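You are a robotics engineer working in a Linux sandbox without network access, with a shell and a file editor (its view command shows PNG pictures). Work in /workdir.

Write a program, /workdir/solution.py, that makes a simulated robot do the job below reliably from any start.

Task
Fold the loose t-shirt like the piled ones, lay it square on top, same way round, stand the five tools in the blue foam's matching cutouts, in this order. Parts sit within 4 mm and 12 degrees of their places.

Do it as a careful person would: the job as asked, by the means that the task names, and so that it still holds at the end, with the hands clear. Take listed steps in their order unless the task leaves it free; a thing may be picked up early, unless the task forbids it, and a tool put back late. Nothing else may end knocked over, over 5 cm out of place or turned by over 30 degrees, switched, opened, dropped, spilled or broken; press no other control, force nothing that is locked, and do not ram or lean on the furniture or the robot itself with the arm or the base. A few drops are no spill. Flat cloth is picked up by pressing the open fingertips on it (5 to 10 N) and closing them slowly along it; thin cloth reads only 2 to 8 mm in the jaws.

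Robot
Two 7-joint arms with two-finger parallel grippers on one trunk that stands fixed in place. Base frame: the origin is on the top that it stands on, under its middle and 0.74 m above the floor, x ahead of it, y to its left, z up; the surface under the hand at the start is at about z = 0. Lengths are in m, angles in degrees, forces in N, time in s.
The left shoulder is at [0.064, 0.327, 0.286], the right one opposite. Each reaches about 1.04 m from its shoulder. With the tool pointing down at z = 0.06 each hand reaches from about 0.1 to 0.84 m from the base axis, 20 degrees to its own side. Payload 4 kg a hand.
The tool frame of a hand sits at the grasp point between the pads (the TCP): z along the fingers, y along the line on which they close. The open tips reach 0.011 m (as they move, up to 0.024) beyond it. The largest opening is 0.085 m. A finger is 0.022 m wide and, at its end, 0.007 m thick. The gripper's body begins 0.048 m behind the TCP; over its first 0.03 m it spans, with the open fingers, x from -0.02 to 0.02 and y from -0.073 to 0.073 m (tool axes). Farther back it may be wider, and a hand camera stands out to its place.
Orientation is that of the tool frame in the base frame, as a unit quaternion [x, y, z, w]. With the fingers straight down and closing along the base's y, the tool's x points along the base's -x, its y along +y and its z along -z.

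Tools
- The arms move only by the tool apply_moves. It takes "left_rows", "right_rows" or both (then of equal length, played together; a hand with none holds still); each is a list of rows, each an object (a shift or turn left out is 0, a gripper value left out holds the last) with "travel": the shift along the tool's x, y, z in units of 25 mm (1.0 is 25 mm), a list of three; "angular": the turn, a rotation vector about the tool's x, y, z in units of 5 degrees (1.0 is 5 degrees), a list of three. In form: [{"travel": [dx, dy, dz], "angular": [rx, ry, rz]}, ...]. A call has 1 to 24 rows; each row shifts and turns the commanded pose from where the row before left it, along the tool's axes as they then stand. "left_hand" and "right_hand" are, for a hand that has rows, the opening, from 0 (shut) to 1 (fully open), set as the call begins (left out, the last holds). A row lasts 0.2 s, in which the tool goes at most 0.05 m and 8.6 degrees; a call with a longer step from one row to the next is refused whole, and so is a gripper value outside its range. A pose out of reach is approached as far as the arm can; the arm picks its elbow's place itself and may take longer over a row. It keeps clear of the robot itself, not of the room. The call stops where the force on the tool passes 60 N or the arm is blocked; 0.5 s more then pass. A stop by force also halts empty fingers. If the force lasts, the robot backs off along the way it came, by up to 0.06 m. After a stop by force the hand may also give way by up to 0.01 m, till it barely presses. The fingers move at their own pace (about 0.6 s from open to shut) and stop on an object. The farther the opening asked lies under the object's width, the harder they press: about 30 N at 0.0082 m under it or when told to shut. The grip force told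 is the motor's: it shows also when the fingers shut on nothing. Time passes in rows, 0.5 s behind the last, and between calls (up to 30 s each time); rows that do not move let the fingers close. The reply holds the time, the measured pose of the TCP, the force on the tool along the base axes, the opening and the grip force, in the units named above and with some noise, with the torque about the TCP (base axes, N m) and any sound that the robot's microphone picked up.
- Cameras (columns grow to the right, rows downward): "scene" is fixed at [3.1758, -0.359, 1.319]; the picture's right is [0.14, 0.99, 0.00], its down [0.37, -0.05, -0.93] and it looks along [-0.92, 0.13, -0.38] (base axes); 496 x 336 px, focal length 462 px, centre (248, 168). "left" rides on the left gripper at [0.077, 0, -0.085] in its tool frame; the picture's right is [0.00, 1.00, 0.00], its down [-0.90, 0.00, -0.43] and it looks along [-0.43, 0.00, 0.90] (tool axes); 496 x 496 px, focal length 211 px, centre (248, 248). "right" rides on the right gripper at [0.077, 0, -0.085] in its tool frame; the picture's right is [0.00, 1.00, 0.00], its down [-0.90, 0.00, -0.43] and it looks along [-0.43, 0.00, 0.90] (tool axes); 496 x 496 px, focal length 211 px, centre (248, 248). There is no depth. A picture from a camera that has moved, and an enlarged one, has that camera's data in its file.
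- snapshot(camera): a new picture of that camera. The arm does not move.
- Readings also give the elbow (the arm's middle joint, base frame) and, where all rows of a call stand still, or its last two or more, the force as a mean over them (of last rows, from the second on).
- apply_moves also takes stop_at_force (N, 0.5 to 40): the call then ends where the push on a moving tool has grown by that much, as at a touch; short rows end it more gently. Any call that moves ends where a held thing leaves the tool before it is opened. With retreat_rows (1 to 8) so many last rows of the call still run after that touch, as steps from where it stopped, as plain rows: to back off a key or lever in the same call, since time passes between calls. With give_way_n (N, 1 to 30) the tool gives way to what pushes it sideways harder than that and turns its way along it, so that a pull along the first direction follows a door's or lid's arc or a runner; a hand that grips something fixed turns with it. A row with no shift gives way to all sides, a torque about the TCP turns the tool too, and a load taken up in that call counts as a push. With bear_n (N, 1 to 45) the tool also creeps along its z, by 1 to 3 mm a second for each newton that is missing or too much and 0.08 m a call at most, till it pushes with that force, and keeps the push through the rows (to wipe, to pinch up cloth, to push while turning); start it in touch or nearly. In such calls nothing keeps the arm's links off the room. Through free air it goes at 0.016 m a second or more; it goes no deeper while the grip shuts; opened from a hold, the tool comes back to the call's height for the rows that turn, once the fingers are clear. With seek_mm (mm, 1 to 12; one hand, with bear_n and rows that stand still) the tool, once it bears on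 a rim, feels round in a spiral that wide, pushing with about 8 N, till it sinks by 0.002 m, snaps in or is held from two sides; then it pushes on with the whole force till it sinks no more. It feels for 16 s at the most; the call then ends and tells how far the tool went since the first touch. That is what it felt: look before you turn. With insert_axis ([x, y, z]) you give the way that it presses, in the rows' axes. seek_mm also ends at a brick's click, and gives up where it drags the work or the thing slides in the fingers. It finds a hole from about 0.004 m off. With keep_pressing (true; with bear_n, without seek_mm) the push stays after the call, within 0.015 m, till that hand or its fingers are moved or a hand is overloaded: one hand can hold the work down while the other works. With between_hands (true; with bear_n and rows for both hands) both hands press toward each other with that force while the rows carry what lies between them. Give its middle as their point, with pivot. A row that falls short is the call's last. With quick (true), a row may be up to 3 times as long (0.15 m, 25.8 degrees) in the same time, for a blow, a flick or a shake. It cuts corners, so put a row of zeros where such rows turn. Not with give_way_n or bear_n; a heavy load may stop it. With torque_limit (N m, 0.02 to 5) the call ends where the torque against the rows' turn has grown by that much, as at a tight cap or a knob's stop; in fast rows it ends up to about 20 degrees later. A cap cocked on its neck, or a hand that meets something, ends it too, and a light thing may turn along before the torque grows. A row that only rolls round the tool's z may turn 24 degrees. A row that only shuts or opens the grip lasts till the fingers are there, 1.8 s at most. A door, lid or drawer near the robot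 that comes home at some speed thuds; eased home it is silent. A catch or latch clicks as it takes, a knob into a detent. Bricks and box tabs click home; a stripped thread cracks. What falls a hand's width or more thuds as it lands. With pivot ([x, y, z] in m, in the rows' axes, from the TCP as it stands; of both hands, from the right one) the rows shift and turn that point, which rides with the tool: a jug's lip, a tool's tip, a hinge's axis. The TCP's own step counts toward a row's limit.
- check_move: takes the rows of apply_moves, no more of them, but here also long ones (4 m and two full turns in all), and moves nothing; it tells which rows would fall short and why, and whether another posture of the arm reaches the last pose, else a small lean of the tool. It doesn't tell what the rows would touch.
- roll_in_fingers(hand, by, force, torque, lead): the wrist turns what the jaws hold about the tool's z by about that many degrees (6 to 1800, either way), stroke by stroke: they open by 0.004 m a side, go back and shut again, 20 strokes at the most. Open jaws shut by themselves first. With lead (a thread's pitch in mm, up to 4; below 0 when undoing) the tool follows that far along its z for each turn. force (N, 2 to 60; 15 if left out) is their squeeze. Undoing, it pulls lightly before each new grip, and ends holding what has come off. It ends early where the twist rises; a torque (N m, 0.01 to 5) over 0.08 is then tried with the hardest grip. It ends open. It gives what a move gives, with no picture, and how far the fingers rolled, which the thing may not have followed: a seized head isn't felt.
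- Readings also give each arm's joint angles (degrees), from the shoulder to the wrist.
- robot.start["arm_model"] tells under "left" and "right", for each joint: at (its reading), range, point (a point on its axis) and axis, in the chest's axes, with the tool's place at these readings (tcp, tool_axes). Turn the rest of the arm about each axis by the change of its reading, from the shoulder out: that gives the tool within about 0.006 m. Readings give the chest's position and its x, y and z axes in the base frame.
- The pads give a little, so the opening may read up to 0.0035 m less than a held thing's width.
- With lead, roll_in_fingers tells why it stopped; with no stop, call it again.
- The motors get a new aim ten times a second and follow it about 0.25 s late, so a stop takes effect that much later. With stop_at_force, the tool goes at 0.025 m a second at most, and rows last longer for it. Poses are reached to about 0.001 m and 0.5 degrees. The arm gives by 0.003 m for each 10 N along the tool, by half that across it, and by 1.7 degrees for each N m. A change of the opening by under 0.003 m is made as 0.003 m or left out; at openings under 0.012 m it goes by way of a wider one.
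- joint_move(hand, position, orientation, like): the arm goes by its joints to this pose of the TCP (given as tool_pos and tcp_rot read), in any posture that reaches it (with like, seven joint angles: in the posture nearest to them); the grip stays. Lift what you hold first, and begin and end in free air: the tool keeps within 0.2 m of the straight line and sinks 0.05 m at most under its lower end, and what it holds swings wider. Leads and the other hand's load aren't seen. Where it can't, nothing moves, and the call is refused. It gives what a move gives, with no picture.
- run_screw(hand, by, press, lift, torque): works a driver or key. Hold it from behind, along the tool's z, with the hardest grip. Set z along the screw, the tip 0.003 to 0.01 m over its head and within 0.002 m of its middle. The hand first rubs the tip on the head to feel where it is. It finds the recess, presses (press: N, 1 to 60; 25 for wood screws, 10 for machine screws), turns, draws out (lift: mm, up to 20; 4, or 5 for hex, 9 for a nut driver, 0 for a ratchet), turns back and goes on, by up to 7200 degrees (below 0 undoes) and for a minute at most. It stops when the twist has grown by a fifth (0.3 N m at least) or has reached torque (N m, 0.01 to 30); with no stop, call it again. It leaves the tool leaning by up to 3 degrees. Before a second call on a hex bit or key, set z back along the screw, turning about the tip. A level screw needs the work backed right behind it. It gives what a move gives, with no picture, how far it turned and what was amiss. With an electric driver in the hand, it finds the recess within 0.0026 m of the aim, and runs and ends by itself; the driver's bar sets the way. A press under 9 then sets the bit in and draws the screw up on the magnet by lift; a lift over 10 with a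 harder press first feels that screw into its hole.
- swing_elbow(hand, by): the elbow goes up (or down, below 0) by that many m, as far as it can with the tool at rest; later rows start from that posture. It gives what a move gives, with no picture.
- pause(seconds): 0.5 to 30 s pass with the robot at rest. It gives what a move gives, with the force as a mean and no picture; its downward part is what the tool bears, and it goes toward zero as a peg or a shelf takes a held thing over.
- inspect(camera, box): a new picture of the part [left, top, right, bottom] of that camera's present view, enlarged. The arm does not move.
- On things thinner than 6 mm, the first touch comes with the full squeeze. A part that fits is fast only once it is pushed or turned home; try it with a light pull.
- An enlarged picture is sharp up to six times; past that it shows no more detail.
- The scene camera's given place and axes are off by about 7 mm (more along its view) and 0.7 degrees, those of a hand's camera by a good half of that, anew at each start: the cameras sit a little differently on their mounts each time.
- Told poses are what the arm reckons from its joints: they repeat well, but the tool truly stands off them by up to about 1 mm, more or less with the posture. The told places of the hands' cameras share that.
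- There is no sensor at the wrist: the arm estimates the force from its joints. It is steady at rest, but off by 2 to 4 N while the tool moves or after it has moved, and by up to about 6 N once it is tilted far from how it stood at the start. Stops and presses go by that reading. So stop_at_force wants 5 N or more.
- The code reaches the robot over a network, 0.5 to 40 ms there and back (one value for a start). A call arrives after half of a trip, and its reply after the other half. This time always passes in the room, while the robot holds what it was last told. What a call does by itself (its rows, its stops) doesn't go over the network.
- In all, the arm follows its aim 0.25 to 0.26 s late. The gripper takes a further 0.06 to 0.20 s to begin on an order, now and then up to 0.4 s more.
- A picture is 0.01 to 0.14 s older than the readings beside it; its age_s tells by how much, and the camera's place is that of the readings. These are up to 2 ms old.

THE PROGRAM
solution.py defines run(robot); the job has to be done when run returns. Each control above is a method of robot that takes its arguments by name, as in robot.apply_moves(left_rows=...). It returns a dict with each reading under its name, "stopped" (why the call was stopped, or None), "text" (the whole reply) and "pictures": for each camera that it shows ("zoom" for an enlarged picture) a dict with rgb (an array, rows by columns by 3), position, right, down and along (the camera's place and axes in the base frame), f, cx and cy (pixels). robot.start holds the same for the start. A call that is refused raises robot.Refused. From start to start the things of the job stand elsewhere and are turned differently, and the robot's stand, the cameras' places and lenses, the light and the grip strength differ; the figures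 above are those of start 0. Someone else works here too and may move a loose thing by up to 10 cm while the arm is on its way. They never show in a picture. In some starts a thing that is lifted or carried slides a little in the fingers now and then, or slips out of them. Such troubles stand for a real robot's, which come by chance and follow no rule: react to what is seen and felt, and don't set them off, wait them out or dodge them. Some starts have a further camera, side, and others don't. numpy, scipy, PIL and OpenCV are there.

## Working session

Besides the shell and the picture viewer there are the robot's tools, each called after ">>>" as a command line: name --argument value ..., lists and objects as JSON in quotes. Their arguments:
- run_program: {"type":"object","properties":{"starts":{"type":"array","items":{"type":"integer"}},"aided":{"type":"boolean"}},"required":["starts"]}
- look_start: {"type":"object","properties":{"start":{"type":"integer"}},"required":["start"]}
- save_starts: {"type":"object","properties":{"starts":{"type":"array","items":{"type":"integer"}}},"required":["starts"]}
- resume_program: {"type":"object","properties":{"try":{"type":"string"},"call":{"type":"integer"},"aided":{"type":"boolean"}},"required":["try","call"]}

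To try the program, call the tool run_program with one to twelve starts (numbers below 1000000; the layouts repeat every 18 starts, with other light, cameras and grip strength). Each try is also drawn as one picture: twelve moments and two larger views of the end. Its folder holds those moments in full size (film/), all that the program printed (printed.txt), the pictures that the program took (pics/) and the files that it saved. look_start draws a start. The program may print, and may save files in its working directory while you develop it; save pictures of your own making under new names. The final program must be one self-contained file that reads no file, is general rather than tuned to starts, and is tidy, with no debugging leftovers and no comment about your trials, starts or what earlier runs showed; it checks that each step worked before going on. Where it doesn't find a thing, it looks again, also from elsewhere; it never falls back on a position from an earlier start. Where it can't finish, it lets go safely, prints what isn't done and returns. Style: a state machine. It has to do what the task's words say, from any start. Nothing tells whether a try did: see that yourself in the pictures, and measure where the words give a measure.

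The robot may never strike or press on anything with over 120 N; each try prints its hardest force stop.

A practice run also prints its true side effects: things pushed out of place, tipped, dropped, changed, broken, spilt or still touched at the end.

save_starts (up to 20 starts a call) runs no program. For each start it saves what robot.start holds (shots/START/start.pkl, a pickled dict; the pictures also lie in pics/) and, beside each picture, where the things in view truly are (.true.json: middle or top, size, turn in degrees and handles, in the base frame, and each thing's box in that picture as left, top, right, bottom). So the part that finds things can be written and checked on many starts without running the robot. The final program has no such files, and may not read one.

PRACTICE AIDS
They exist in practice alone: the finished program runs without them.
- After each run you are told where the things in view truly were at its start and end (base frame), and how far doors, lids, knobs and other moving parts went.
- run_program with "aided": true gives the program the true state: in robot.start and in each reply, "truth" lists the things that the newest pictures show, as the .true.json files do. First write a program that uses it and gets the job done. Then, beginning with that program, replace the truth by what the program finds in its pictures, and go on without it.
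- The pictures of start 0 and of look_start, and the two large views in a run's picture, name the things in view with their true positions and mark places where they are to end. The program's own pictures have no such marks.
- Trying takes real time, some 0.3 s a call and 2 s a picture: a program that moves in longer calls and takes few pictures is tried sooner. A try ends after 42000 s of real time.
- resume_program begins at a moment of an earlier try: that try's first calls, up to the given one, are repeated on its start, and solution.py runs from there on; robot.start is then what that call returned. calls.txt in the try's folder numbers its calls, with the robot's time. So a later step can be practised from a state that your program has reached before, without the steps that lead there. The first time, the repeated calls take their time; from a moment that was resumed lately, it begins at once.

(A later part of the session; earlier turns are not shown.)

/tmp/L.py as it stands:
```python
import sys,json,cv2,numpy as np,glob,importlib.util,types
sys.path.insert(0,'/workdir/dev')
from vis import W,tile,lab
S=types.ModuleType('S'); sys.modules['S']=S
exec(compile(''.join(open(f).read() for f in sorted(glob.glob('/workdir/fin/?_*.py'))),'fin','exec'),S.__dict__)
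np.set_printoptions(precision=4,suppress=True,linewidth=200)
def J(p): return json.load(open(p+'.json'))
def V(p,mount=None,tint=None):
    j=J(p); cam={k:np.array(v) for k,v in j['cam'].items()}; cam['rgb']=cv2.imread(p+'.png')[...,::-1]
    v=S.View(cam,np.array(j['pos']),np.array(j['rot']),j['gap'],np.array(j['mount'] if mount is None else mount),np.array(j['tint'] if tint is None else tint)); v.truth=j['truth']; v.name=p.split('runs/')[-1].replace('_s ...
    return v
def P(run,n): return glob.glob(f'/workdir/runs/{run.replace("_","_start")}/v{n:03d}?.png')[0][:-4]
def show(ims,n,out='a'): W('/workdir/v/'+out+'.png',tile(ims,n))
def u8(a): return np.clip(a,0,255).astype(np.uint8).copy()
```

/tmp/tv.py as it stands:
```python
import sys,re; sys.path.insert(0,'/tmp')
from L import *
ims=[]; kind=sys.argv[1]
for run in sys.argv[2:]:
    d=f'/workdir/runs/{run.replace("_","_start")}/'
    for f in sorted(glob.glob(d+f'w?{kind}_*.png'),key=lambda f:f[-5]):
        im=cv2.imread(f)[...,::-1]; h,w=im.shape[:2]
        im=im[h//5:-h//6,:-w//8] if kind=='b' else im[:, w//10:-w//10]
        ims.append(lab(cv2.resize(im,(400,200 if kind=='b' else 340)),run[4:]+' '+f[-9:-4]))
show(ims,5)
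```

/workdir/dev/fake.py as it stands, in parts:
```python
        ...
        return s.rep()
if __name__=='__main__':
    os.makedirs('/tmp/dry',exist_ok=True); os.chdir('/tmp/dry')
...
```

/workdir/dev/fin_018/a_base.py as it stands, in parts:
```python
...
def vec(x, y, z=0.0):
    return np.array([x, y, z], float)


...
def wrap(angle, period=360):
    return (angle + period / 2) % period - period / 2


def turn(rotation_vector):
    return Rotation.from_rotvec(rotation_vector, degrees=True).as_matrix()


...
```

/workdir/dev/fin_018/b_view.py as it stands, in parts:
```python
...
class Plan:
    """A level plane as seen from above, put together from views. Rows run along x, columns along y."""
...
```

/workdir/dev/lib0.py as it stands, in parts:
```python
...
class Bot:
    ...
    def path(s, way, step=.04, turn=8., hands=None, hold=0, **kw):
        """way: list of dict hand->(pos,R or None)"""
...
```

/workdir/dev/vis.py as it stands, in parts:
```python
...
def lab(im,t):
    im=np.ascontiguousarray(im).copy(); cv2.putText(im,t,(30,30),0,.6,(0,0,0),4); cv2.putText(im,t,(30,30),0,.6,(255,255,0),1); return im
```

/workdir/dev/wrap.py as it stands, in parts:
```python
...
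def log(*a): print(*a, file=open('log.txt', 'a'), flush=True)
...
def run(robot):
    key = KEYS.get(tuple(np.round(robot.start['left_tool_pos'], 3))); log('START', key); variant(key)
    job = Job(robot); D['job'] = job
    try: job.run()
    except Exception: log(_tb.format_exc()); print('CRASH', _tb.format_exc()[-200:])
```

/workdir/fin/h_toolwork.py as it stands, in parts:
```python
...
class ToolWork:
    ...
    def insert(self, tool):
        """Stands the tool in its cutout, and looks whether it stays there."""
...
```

View /workdir/v/a.png

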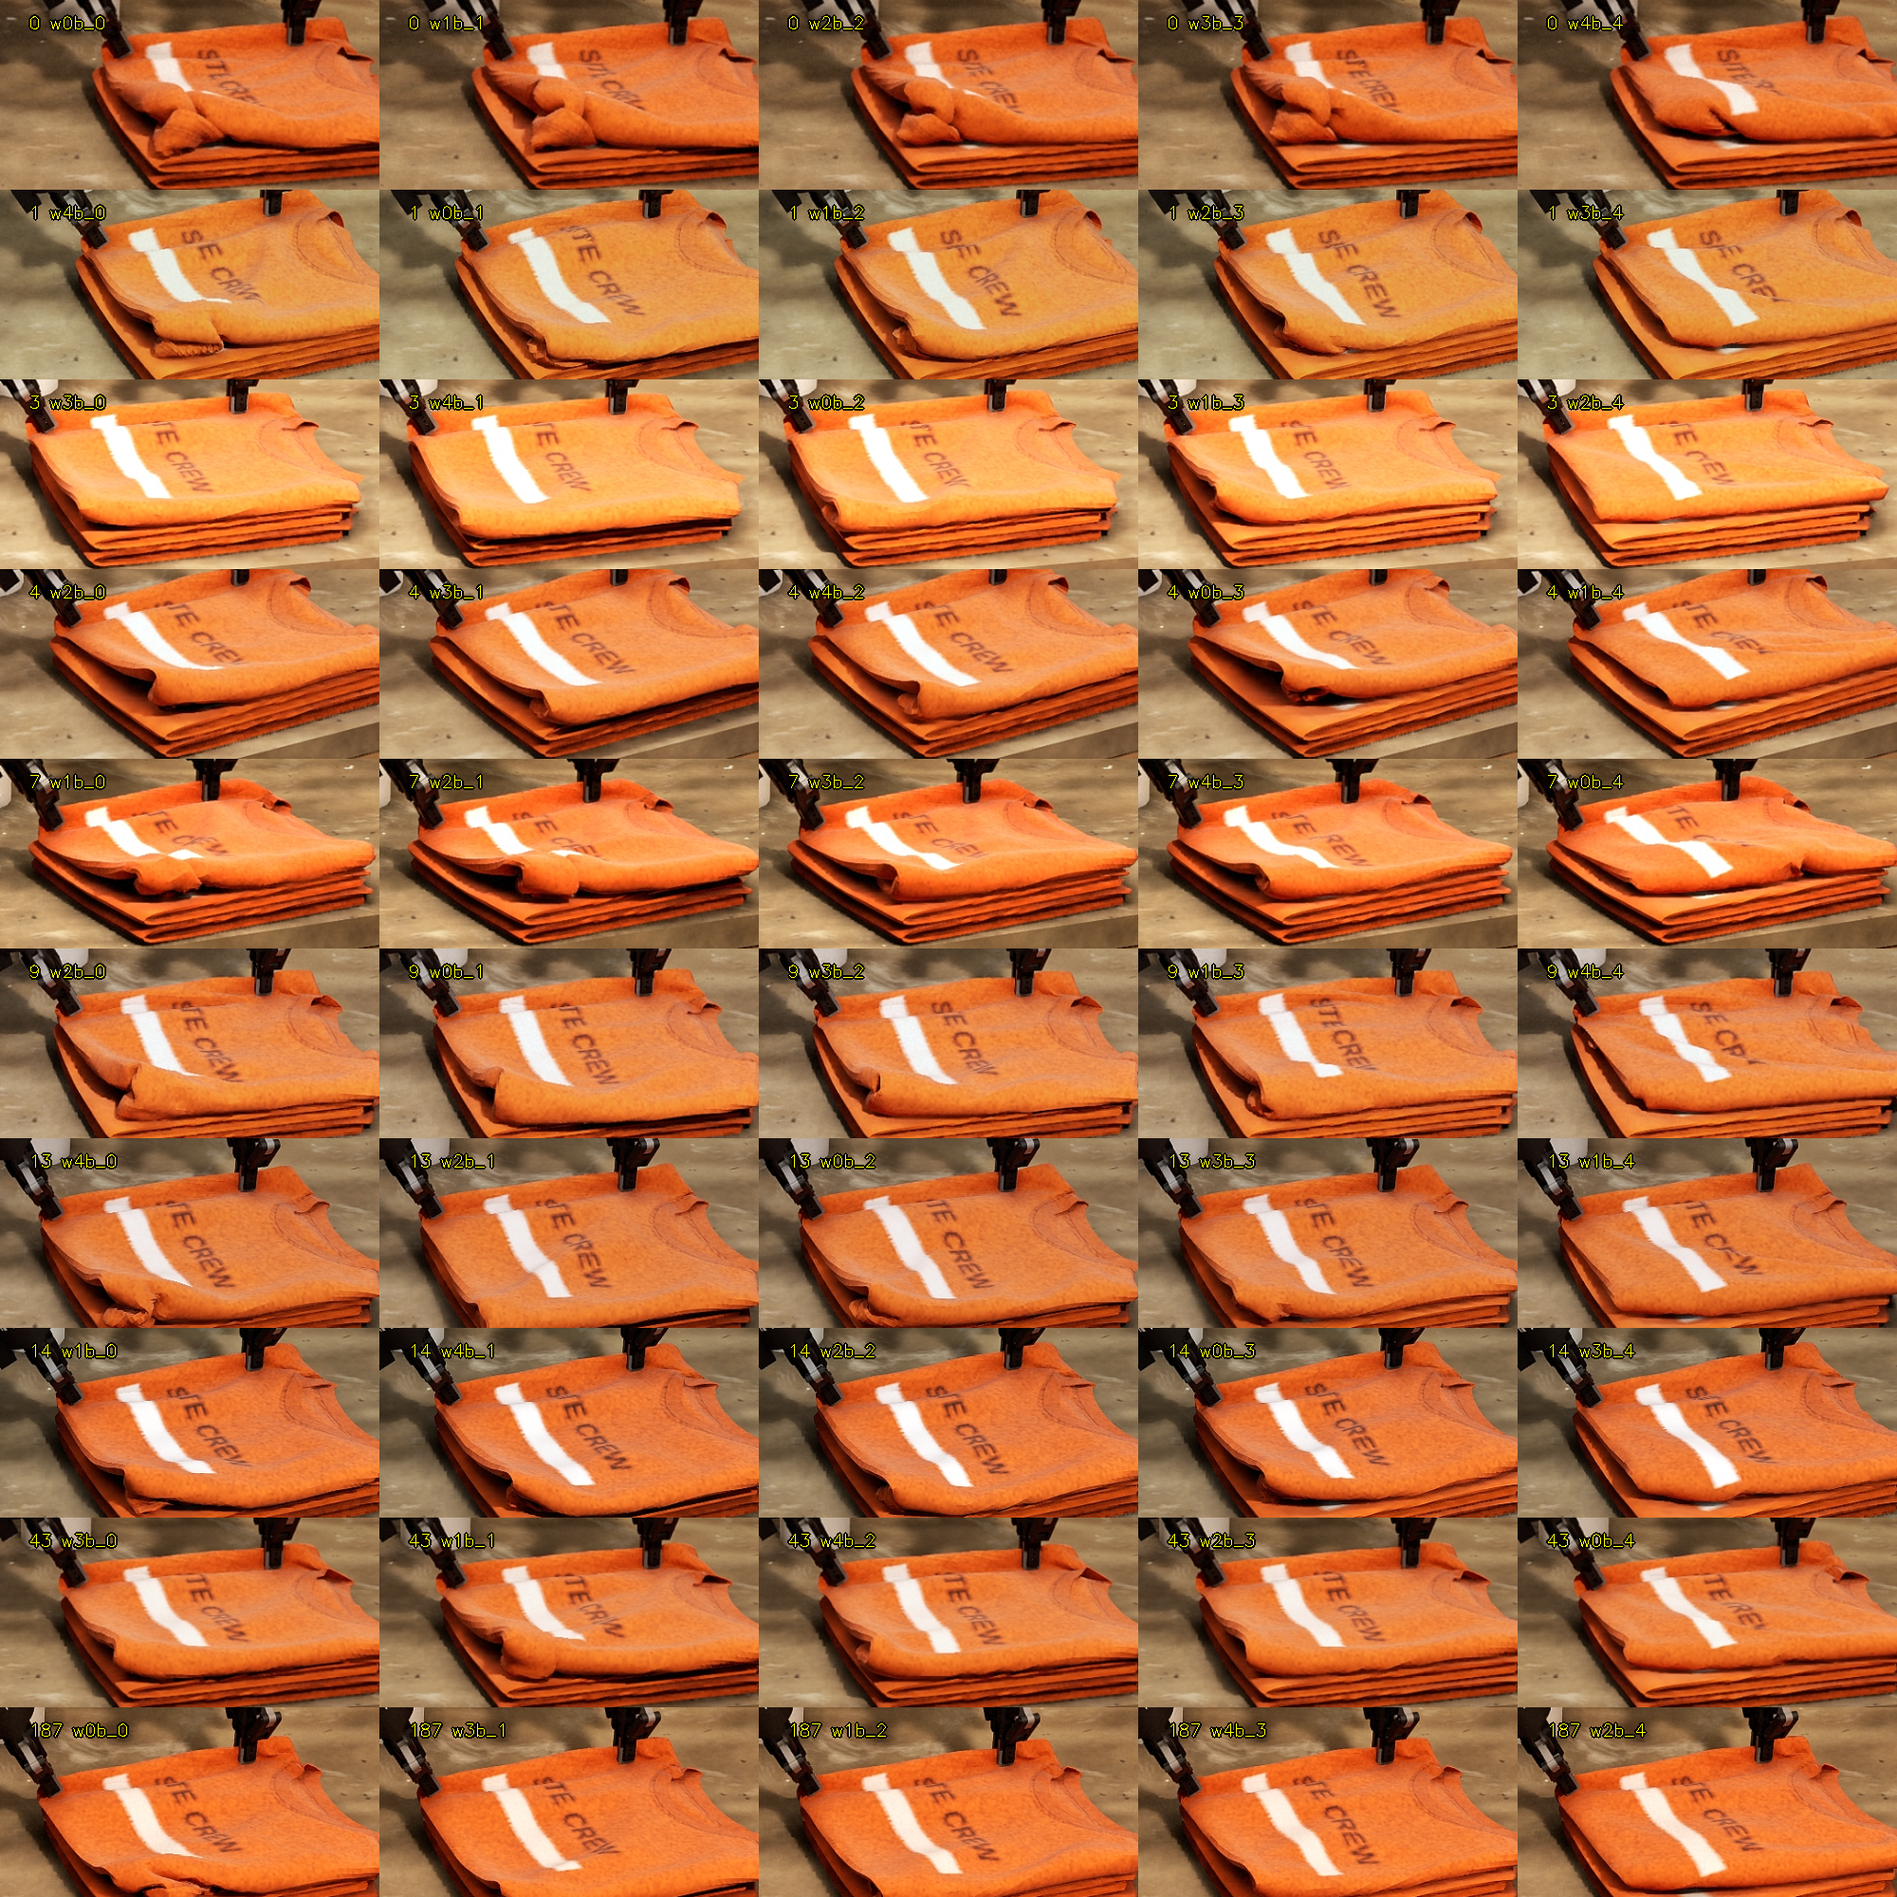

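```bash
cd /workdir; python3 /tmp/tv.py a 019_0 019_1 019_7 019_9 019_43; cp v/a.png v/b.png; cat > /tmp/pk3.py <<'E'
import sys,re; sys.path.insert(0,'/tmp')
from L import *
def packet(run,cell=.001):
    L=open(f'/workdir/runs/{run.replace("_","_start")}/log.txt').read().split('\n')
    i=[k for k,l in enumerate(L) if l.startswith('   topview')]
    if not i: return None
    v=V(P(run,int(L[i[0]].split()[-1][1:])))
    s=eval([x for x in L[:i[0]] if x.startswith('   slabs')][-1][9:])[0]
    c=np.array(s['centre'])*(1,1,0); yaw=S.wrap(s['yaw']-90+87,180)-87
    plan=S.Plan([v],(c[0]-.2,c[0]+.2,c[1]-.23,c[1]+.23),.055,cell); im=u8(plan.rgb)
    R=S.turn(S.Z*yaw)
    for e,col in ((0,(0,255,0)),(.015,(0,255,255))):
        pts=np.array([c+R@S.vec(a*(.186+e),b*(.143+e)) for a,b in ((1,1),(1,-1),(-1,-1),(-1,1))])
        cv2.polylines(im,[((pts-plan.origin)[:,1::-1]/cell).astype(np.int32)],True,col,1)
    var=[l for l in L if l.startswith('VAR')]
    return lab(im,run+' '+(var[0][-3:-1] if var else ''))
if __name__=='__main__':
    runs=[d.split('/')[-1].replace('_start','_') for d in sorted(glob.glob(f'/workdir/runs/{sys.argv[1]}_start*'))]
    show([p for p in map(packet,runs) if p is not None],4)
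E
python3 /tmp/pk3.py 019
```

```text
(no output)
```

View /workdir/v/b.png

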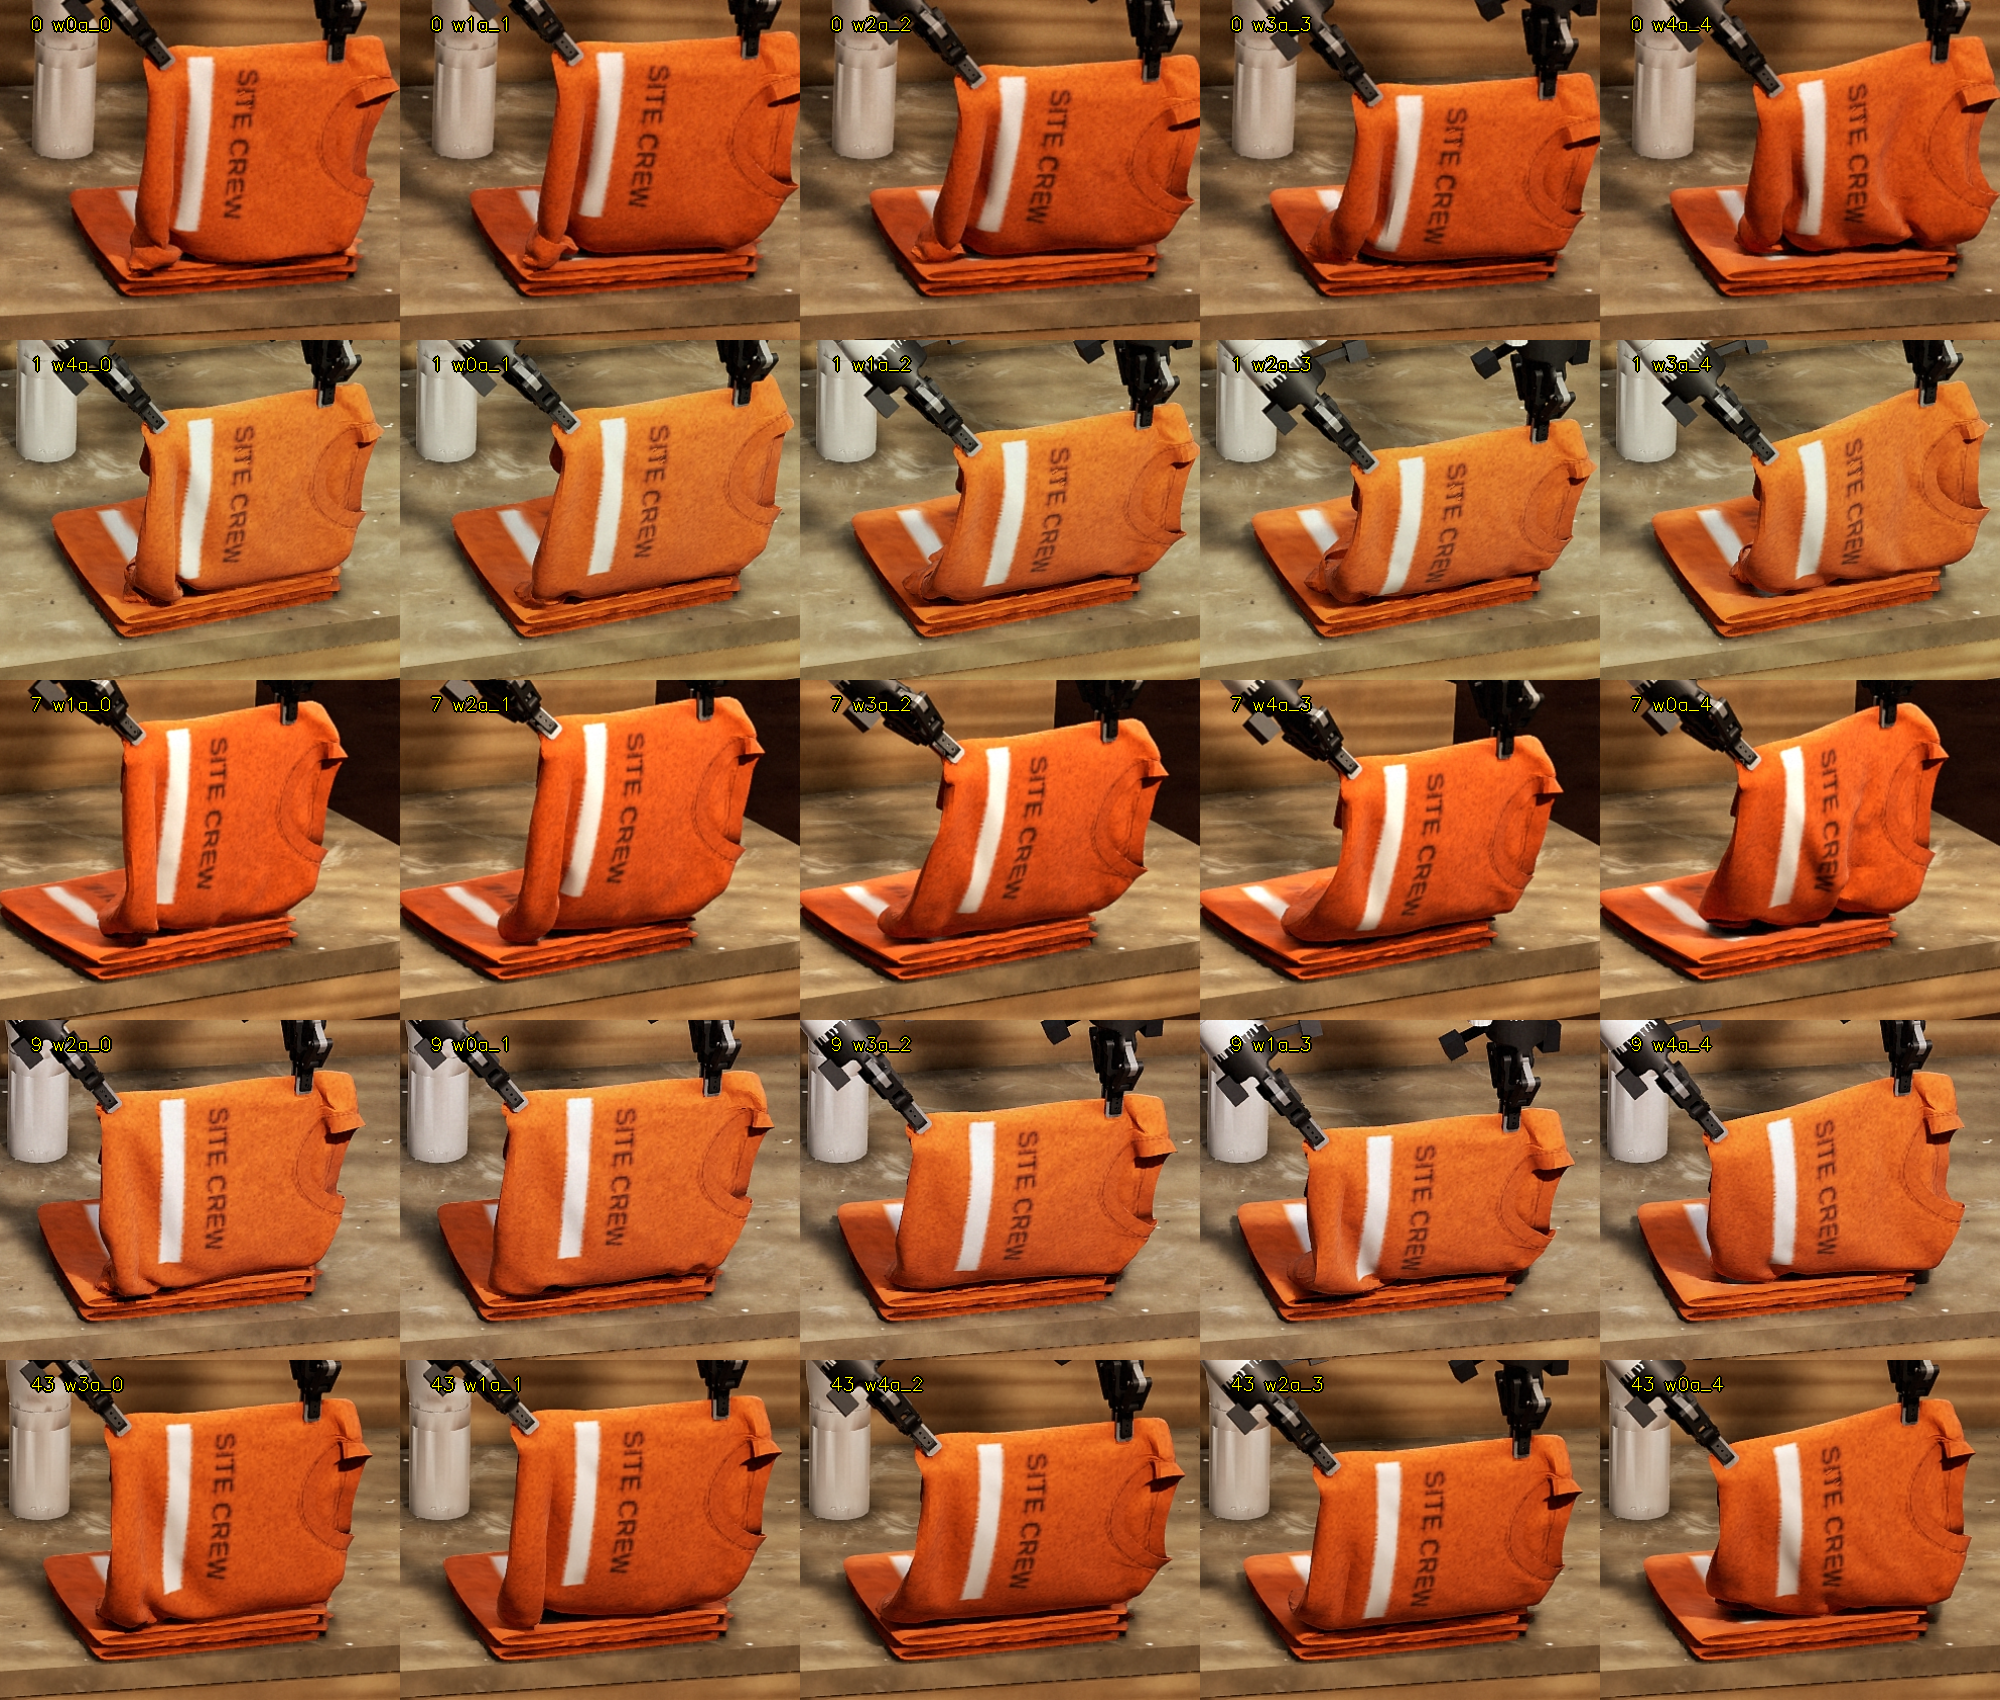

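View /workdir/v/a.png

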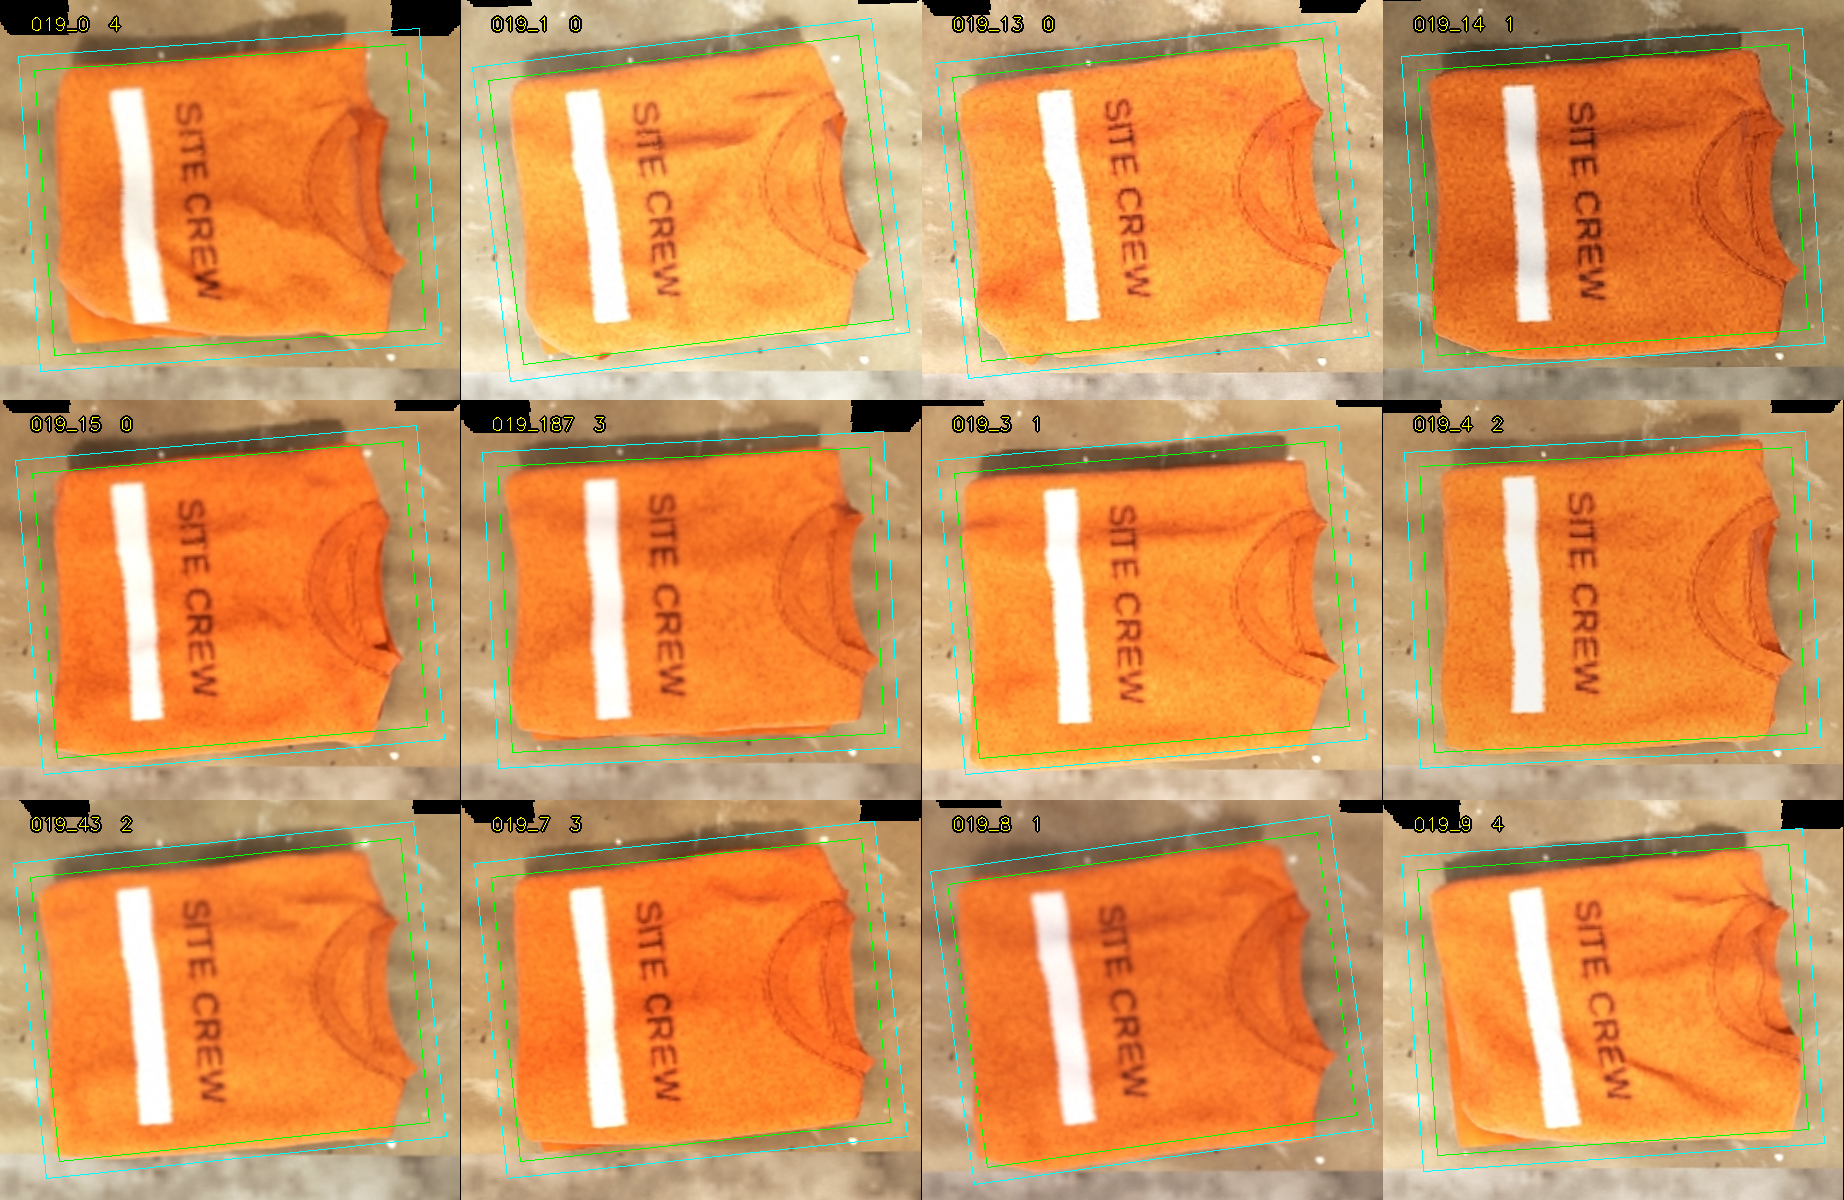

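```bash
cd /workdir; ls; wc -l fin/*; ls runs | tail -20; cat dev/x4.py
```

```text
dev
fin
pics
runs
shots
solution.py
start0
v
   89 fin/a_base.py
  227 fin/b_view.py
  191 fin/c_tools.py
  113 fin/d_cloth.py
  210 fin/e_motion.py
  147 fin/f_scene.py
  131 fin/g_push.py
  334 fin/h_toolwork.py
  177 fin/i_fold.py
  127 fin/j_job.py
 1746 total
018_start15
018_start2
018_start3
018_start4
018_start5
018_start6
018_start7
018_start9
019_start0
019_start1
019_start13
019_start14
019_start15
019_start187
019_start3
019_start4
019_start43
019_start7
019_start8
019_start9
def shirt_log(tag): log('   T', tag, {k: v for k, v in D['truth'].get('crew t-shirt', {}).items() if k not in ('box', 'name')})
V0 = [(-.1, .555), (.157, .32)]
VARS = {0: (V0, V0),
        1: ([(-.1, .5), (.04, .36), (.19, .335)],) * 2,
        2: ([(-.11, .41), (-.04, .335), (.2, .31)],) * 2,
        3: ([(-.1, .555), (.06, .36), (.195, .285)],) * 2,
        4: ([(-.1, .555), (.06, .405), (.157, .32)], [(-.1, .53), (.04, .355), (.19, .295)])}
ORDER = {0: 0, 1: 1, 3: 2, 4: 3, 7: 4, 9: 1, 13: 2, 14: 3, 43: 4, 187: 0, 15: 1, 8: 3}
PLAN = {0: [('level', 90)], 1: [('level', -90)], 4: [('tape', 0)], 9: [('penlight', 0)], 14: [('level', 90)], 3: [('jar', 0)]}
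def variant(key):
    k = ORDER.get(key, 0); step = 1 if key in (0, 1, 3, 4, 7, 15) else 2
    D['order'] = [(k + step * i) % 5 for i in range(5)]; D['topple'] = PLAN.get(key, []); log('VAR', D['order'])
def lay_on_pile(self):
    collar, yaw, length = self.look_at_half()
    line = collar - SIDE_LINE * heading(yaw + 90)
    shoulder, fold = self.scene.shirt.span(line, heading(yaw))
    near, far = max(shoulder + 0.018, self.hem_depth + 0.014), fold - FOLD_GRIP
    places = {'left': line + near * heading(yaw), 'right': line + far * heading(yaw)}
    pile = self.scene.pile
    middle, width = self.pinch(places, (yaw, yaw + 175), 0.06, 10, FOLD_LEAN)
    target = pile.centre + ((near + far - length) / 2 + .003) * heading(pile.yaw)
    def line_at(place, turned, z, step=0.045):
        poses = pair(place, turned + 180, width + FOLD_STRETCH, z, (turned, turned + 175), step)
        return leaning(poses, FOLD_LEAN, turned)
    def over_pile(across, z, step=.04): return line_at(target + across * heading(pile.yaw + 90), pile.yaw, z, step)
    def both(l, r): return {'left': over_pile(*l)['left'], 'right': over_pile(*r)['right']}
    self.drape(line_at(middle, yaw, 0.1), line_at(middle + 0.04 * Y, -45, 0.27), line_at(vec(0.36, 0.04), pile.yaw, 0.45), line_at(vec(0.3, 0.17), pile.yaw, 0.59))
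    self.drape(over_pile(-0.13, 0.59), settle=2)
    for i, v in enumerate(D['order']):
        if i: self.drape(over_pile(-.06, .3, .048), over_pile(-.12, .56, .048), settle=2)
        self.drape(*(both(l, r) for l, r in zip(*VARS[v])))
        watch(self.rig, f"w{i}a_{v}", at_height(pile.centre + .1 * X, .15), .33)
        self.drape(over_pile(-.117, .054))
        watch(self.rig, f"w{i}b_{v}", at_height(pile.centre, .05), .26)
        self.rig.view('left'); shirt_log(f"trial {i} {v} v{D['n']:03d}"); log('   slabs', D.get('slabs'))
    self.scene.shirt, self.scene.pile_top = None, 0.09
    self.let_go(0.034)
    self.rig.move({'right': Pose(vec(0.42, 0.1, 0.25), 60)}, {'right': ASIDE['right']})
Folding.lay_on_pile = lay_on_pile
def pat(job, u, v, force):
    p = job.scene.pile; rig = job.rig; place = p.centre + turn(Z * p.yaw) @ vec(u, v); f = handy('left', place, p.yaw + 90)
    def at(z, step=LONG_STEP): return {'left': Pose(at_height(place, z), f, 0 * Z, step)}
    rig.move(at(.125), fingers=0); rig.move(at(.11), at(.058, .02))
    rig.stay(['left'], rows=3, bear_n=force); z = rig.tip('left')[2]
    rig.move({'left': Pose(at_height(rig.tip('left'), .11), step=.015)}, {'left': Pose(at_height(rig.tip('left'), .125))})
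    rig.view('left'); log('   PAT', (u, v, force), 'z', round(z, 4), 'top', D['truth']['crew t-shirt']['top_z'])
def pats(job):
    shirt_log('packet'); log('   slabs', D.get('slabs')); watch(job.rig, 'wo', at_height(job.scene.pile.centre, .05), .26)
    with suppress(Setback):
        for a in ((.165, .115, 12), (.12, .125, 12), (.165, -.115, 12), (0, .125, 12), (-.12, .125, 12), (0, -.125, 12)): pat(job, *a)
    with suppress(Setback): job.scene.look('left', job.scene.pile.centre, 0.34, 0); log('   topview', f"v{D['n']:03d}")
    shirt_log('patted'); watch(job.rig, 'wp', at_height(job.scene.pile.centre, .05), .26)
AFTER['check_fold'] = pats
AFTER['retire'] = lambda job: (watch(job.rig, 'wend', (.25, .74, .05), .3), shirt_log('end'))
def topple(job):
    tw, rig = job.tools, job.rig
    for name, side in D['topple']:
        try:
            tool = [t for t in TOOLS if t.name == name][0]; s = job.scene.locate(tool); hand = nearer_hand(s.centre)
            place, _ = tw.roomiest(hand, tool, places_at(hand, .55), np.arange(-.15, .08, .02)); b = azimuth(hand, place)
            tw.take(s, place); tw.carry(place, b + side)
            z = .06 if side else .05
            rig.move({hand: Pose(at_height(place, .09), b + side, 0 * Z)}, {hand: Pose(at_height(place, .09), b + side, 62 * heading(b))}, {hand: Pose(at_height(place, z), b + side, 62 * heading(b), .02)})
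            tw.grasp = None; job.scene.sightings[name].centre = at_height(place, s.centre[2])
            rig.stay([hand], fingers=rig.gap(hand) + .015)
            with suppress(Setback): rig.move({hand: Pose(at_height(place - .08 * heading(b), z + .03), b + side, 62 * heading(b))})
            rig.move({hand: Pose(at_height(place - .05 * heading(b), .2))}); log('   TOPPLED', name)
        except Setback as e: log('   topple failed', e); job.let_go()
    D['topple'] = []
AFTER['return_foam'] = topple
```

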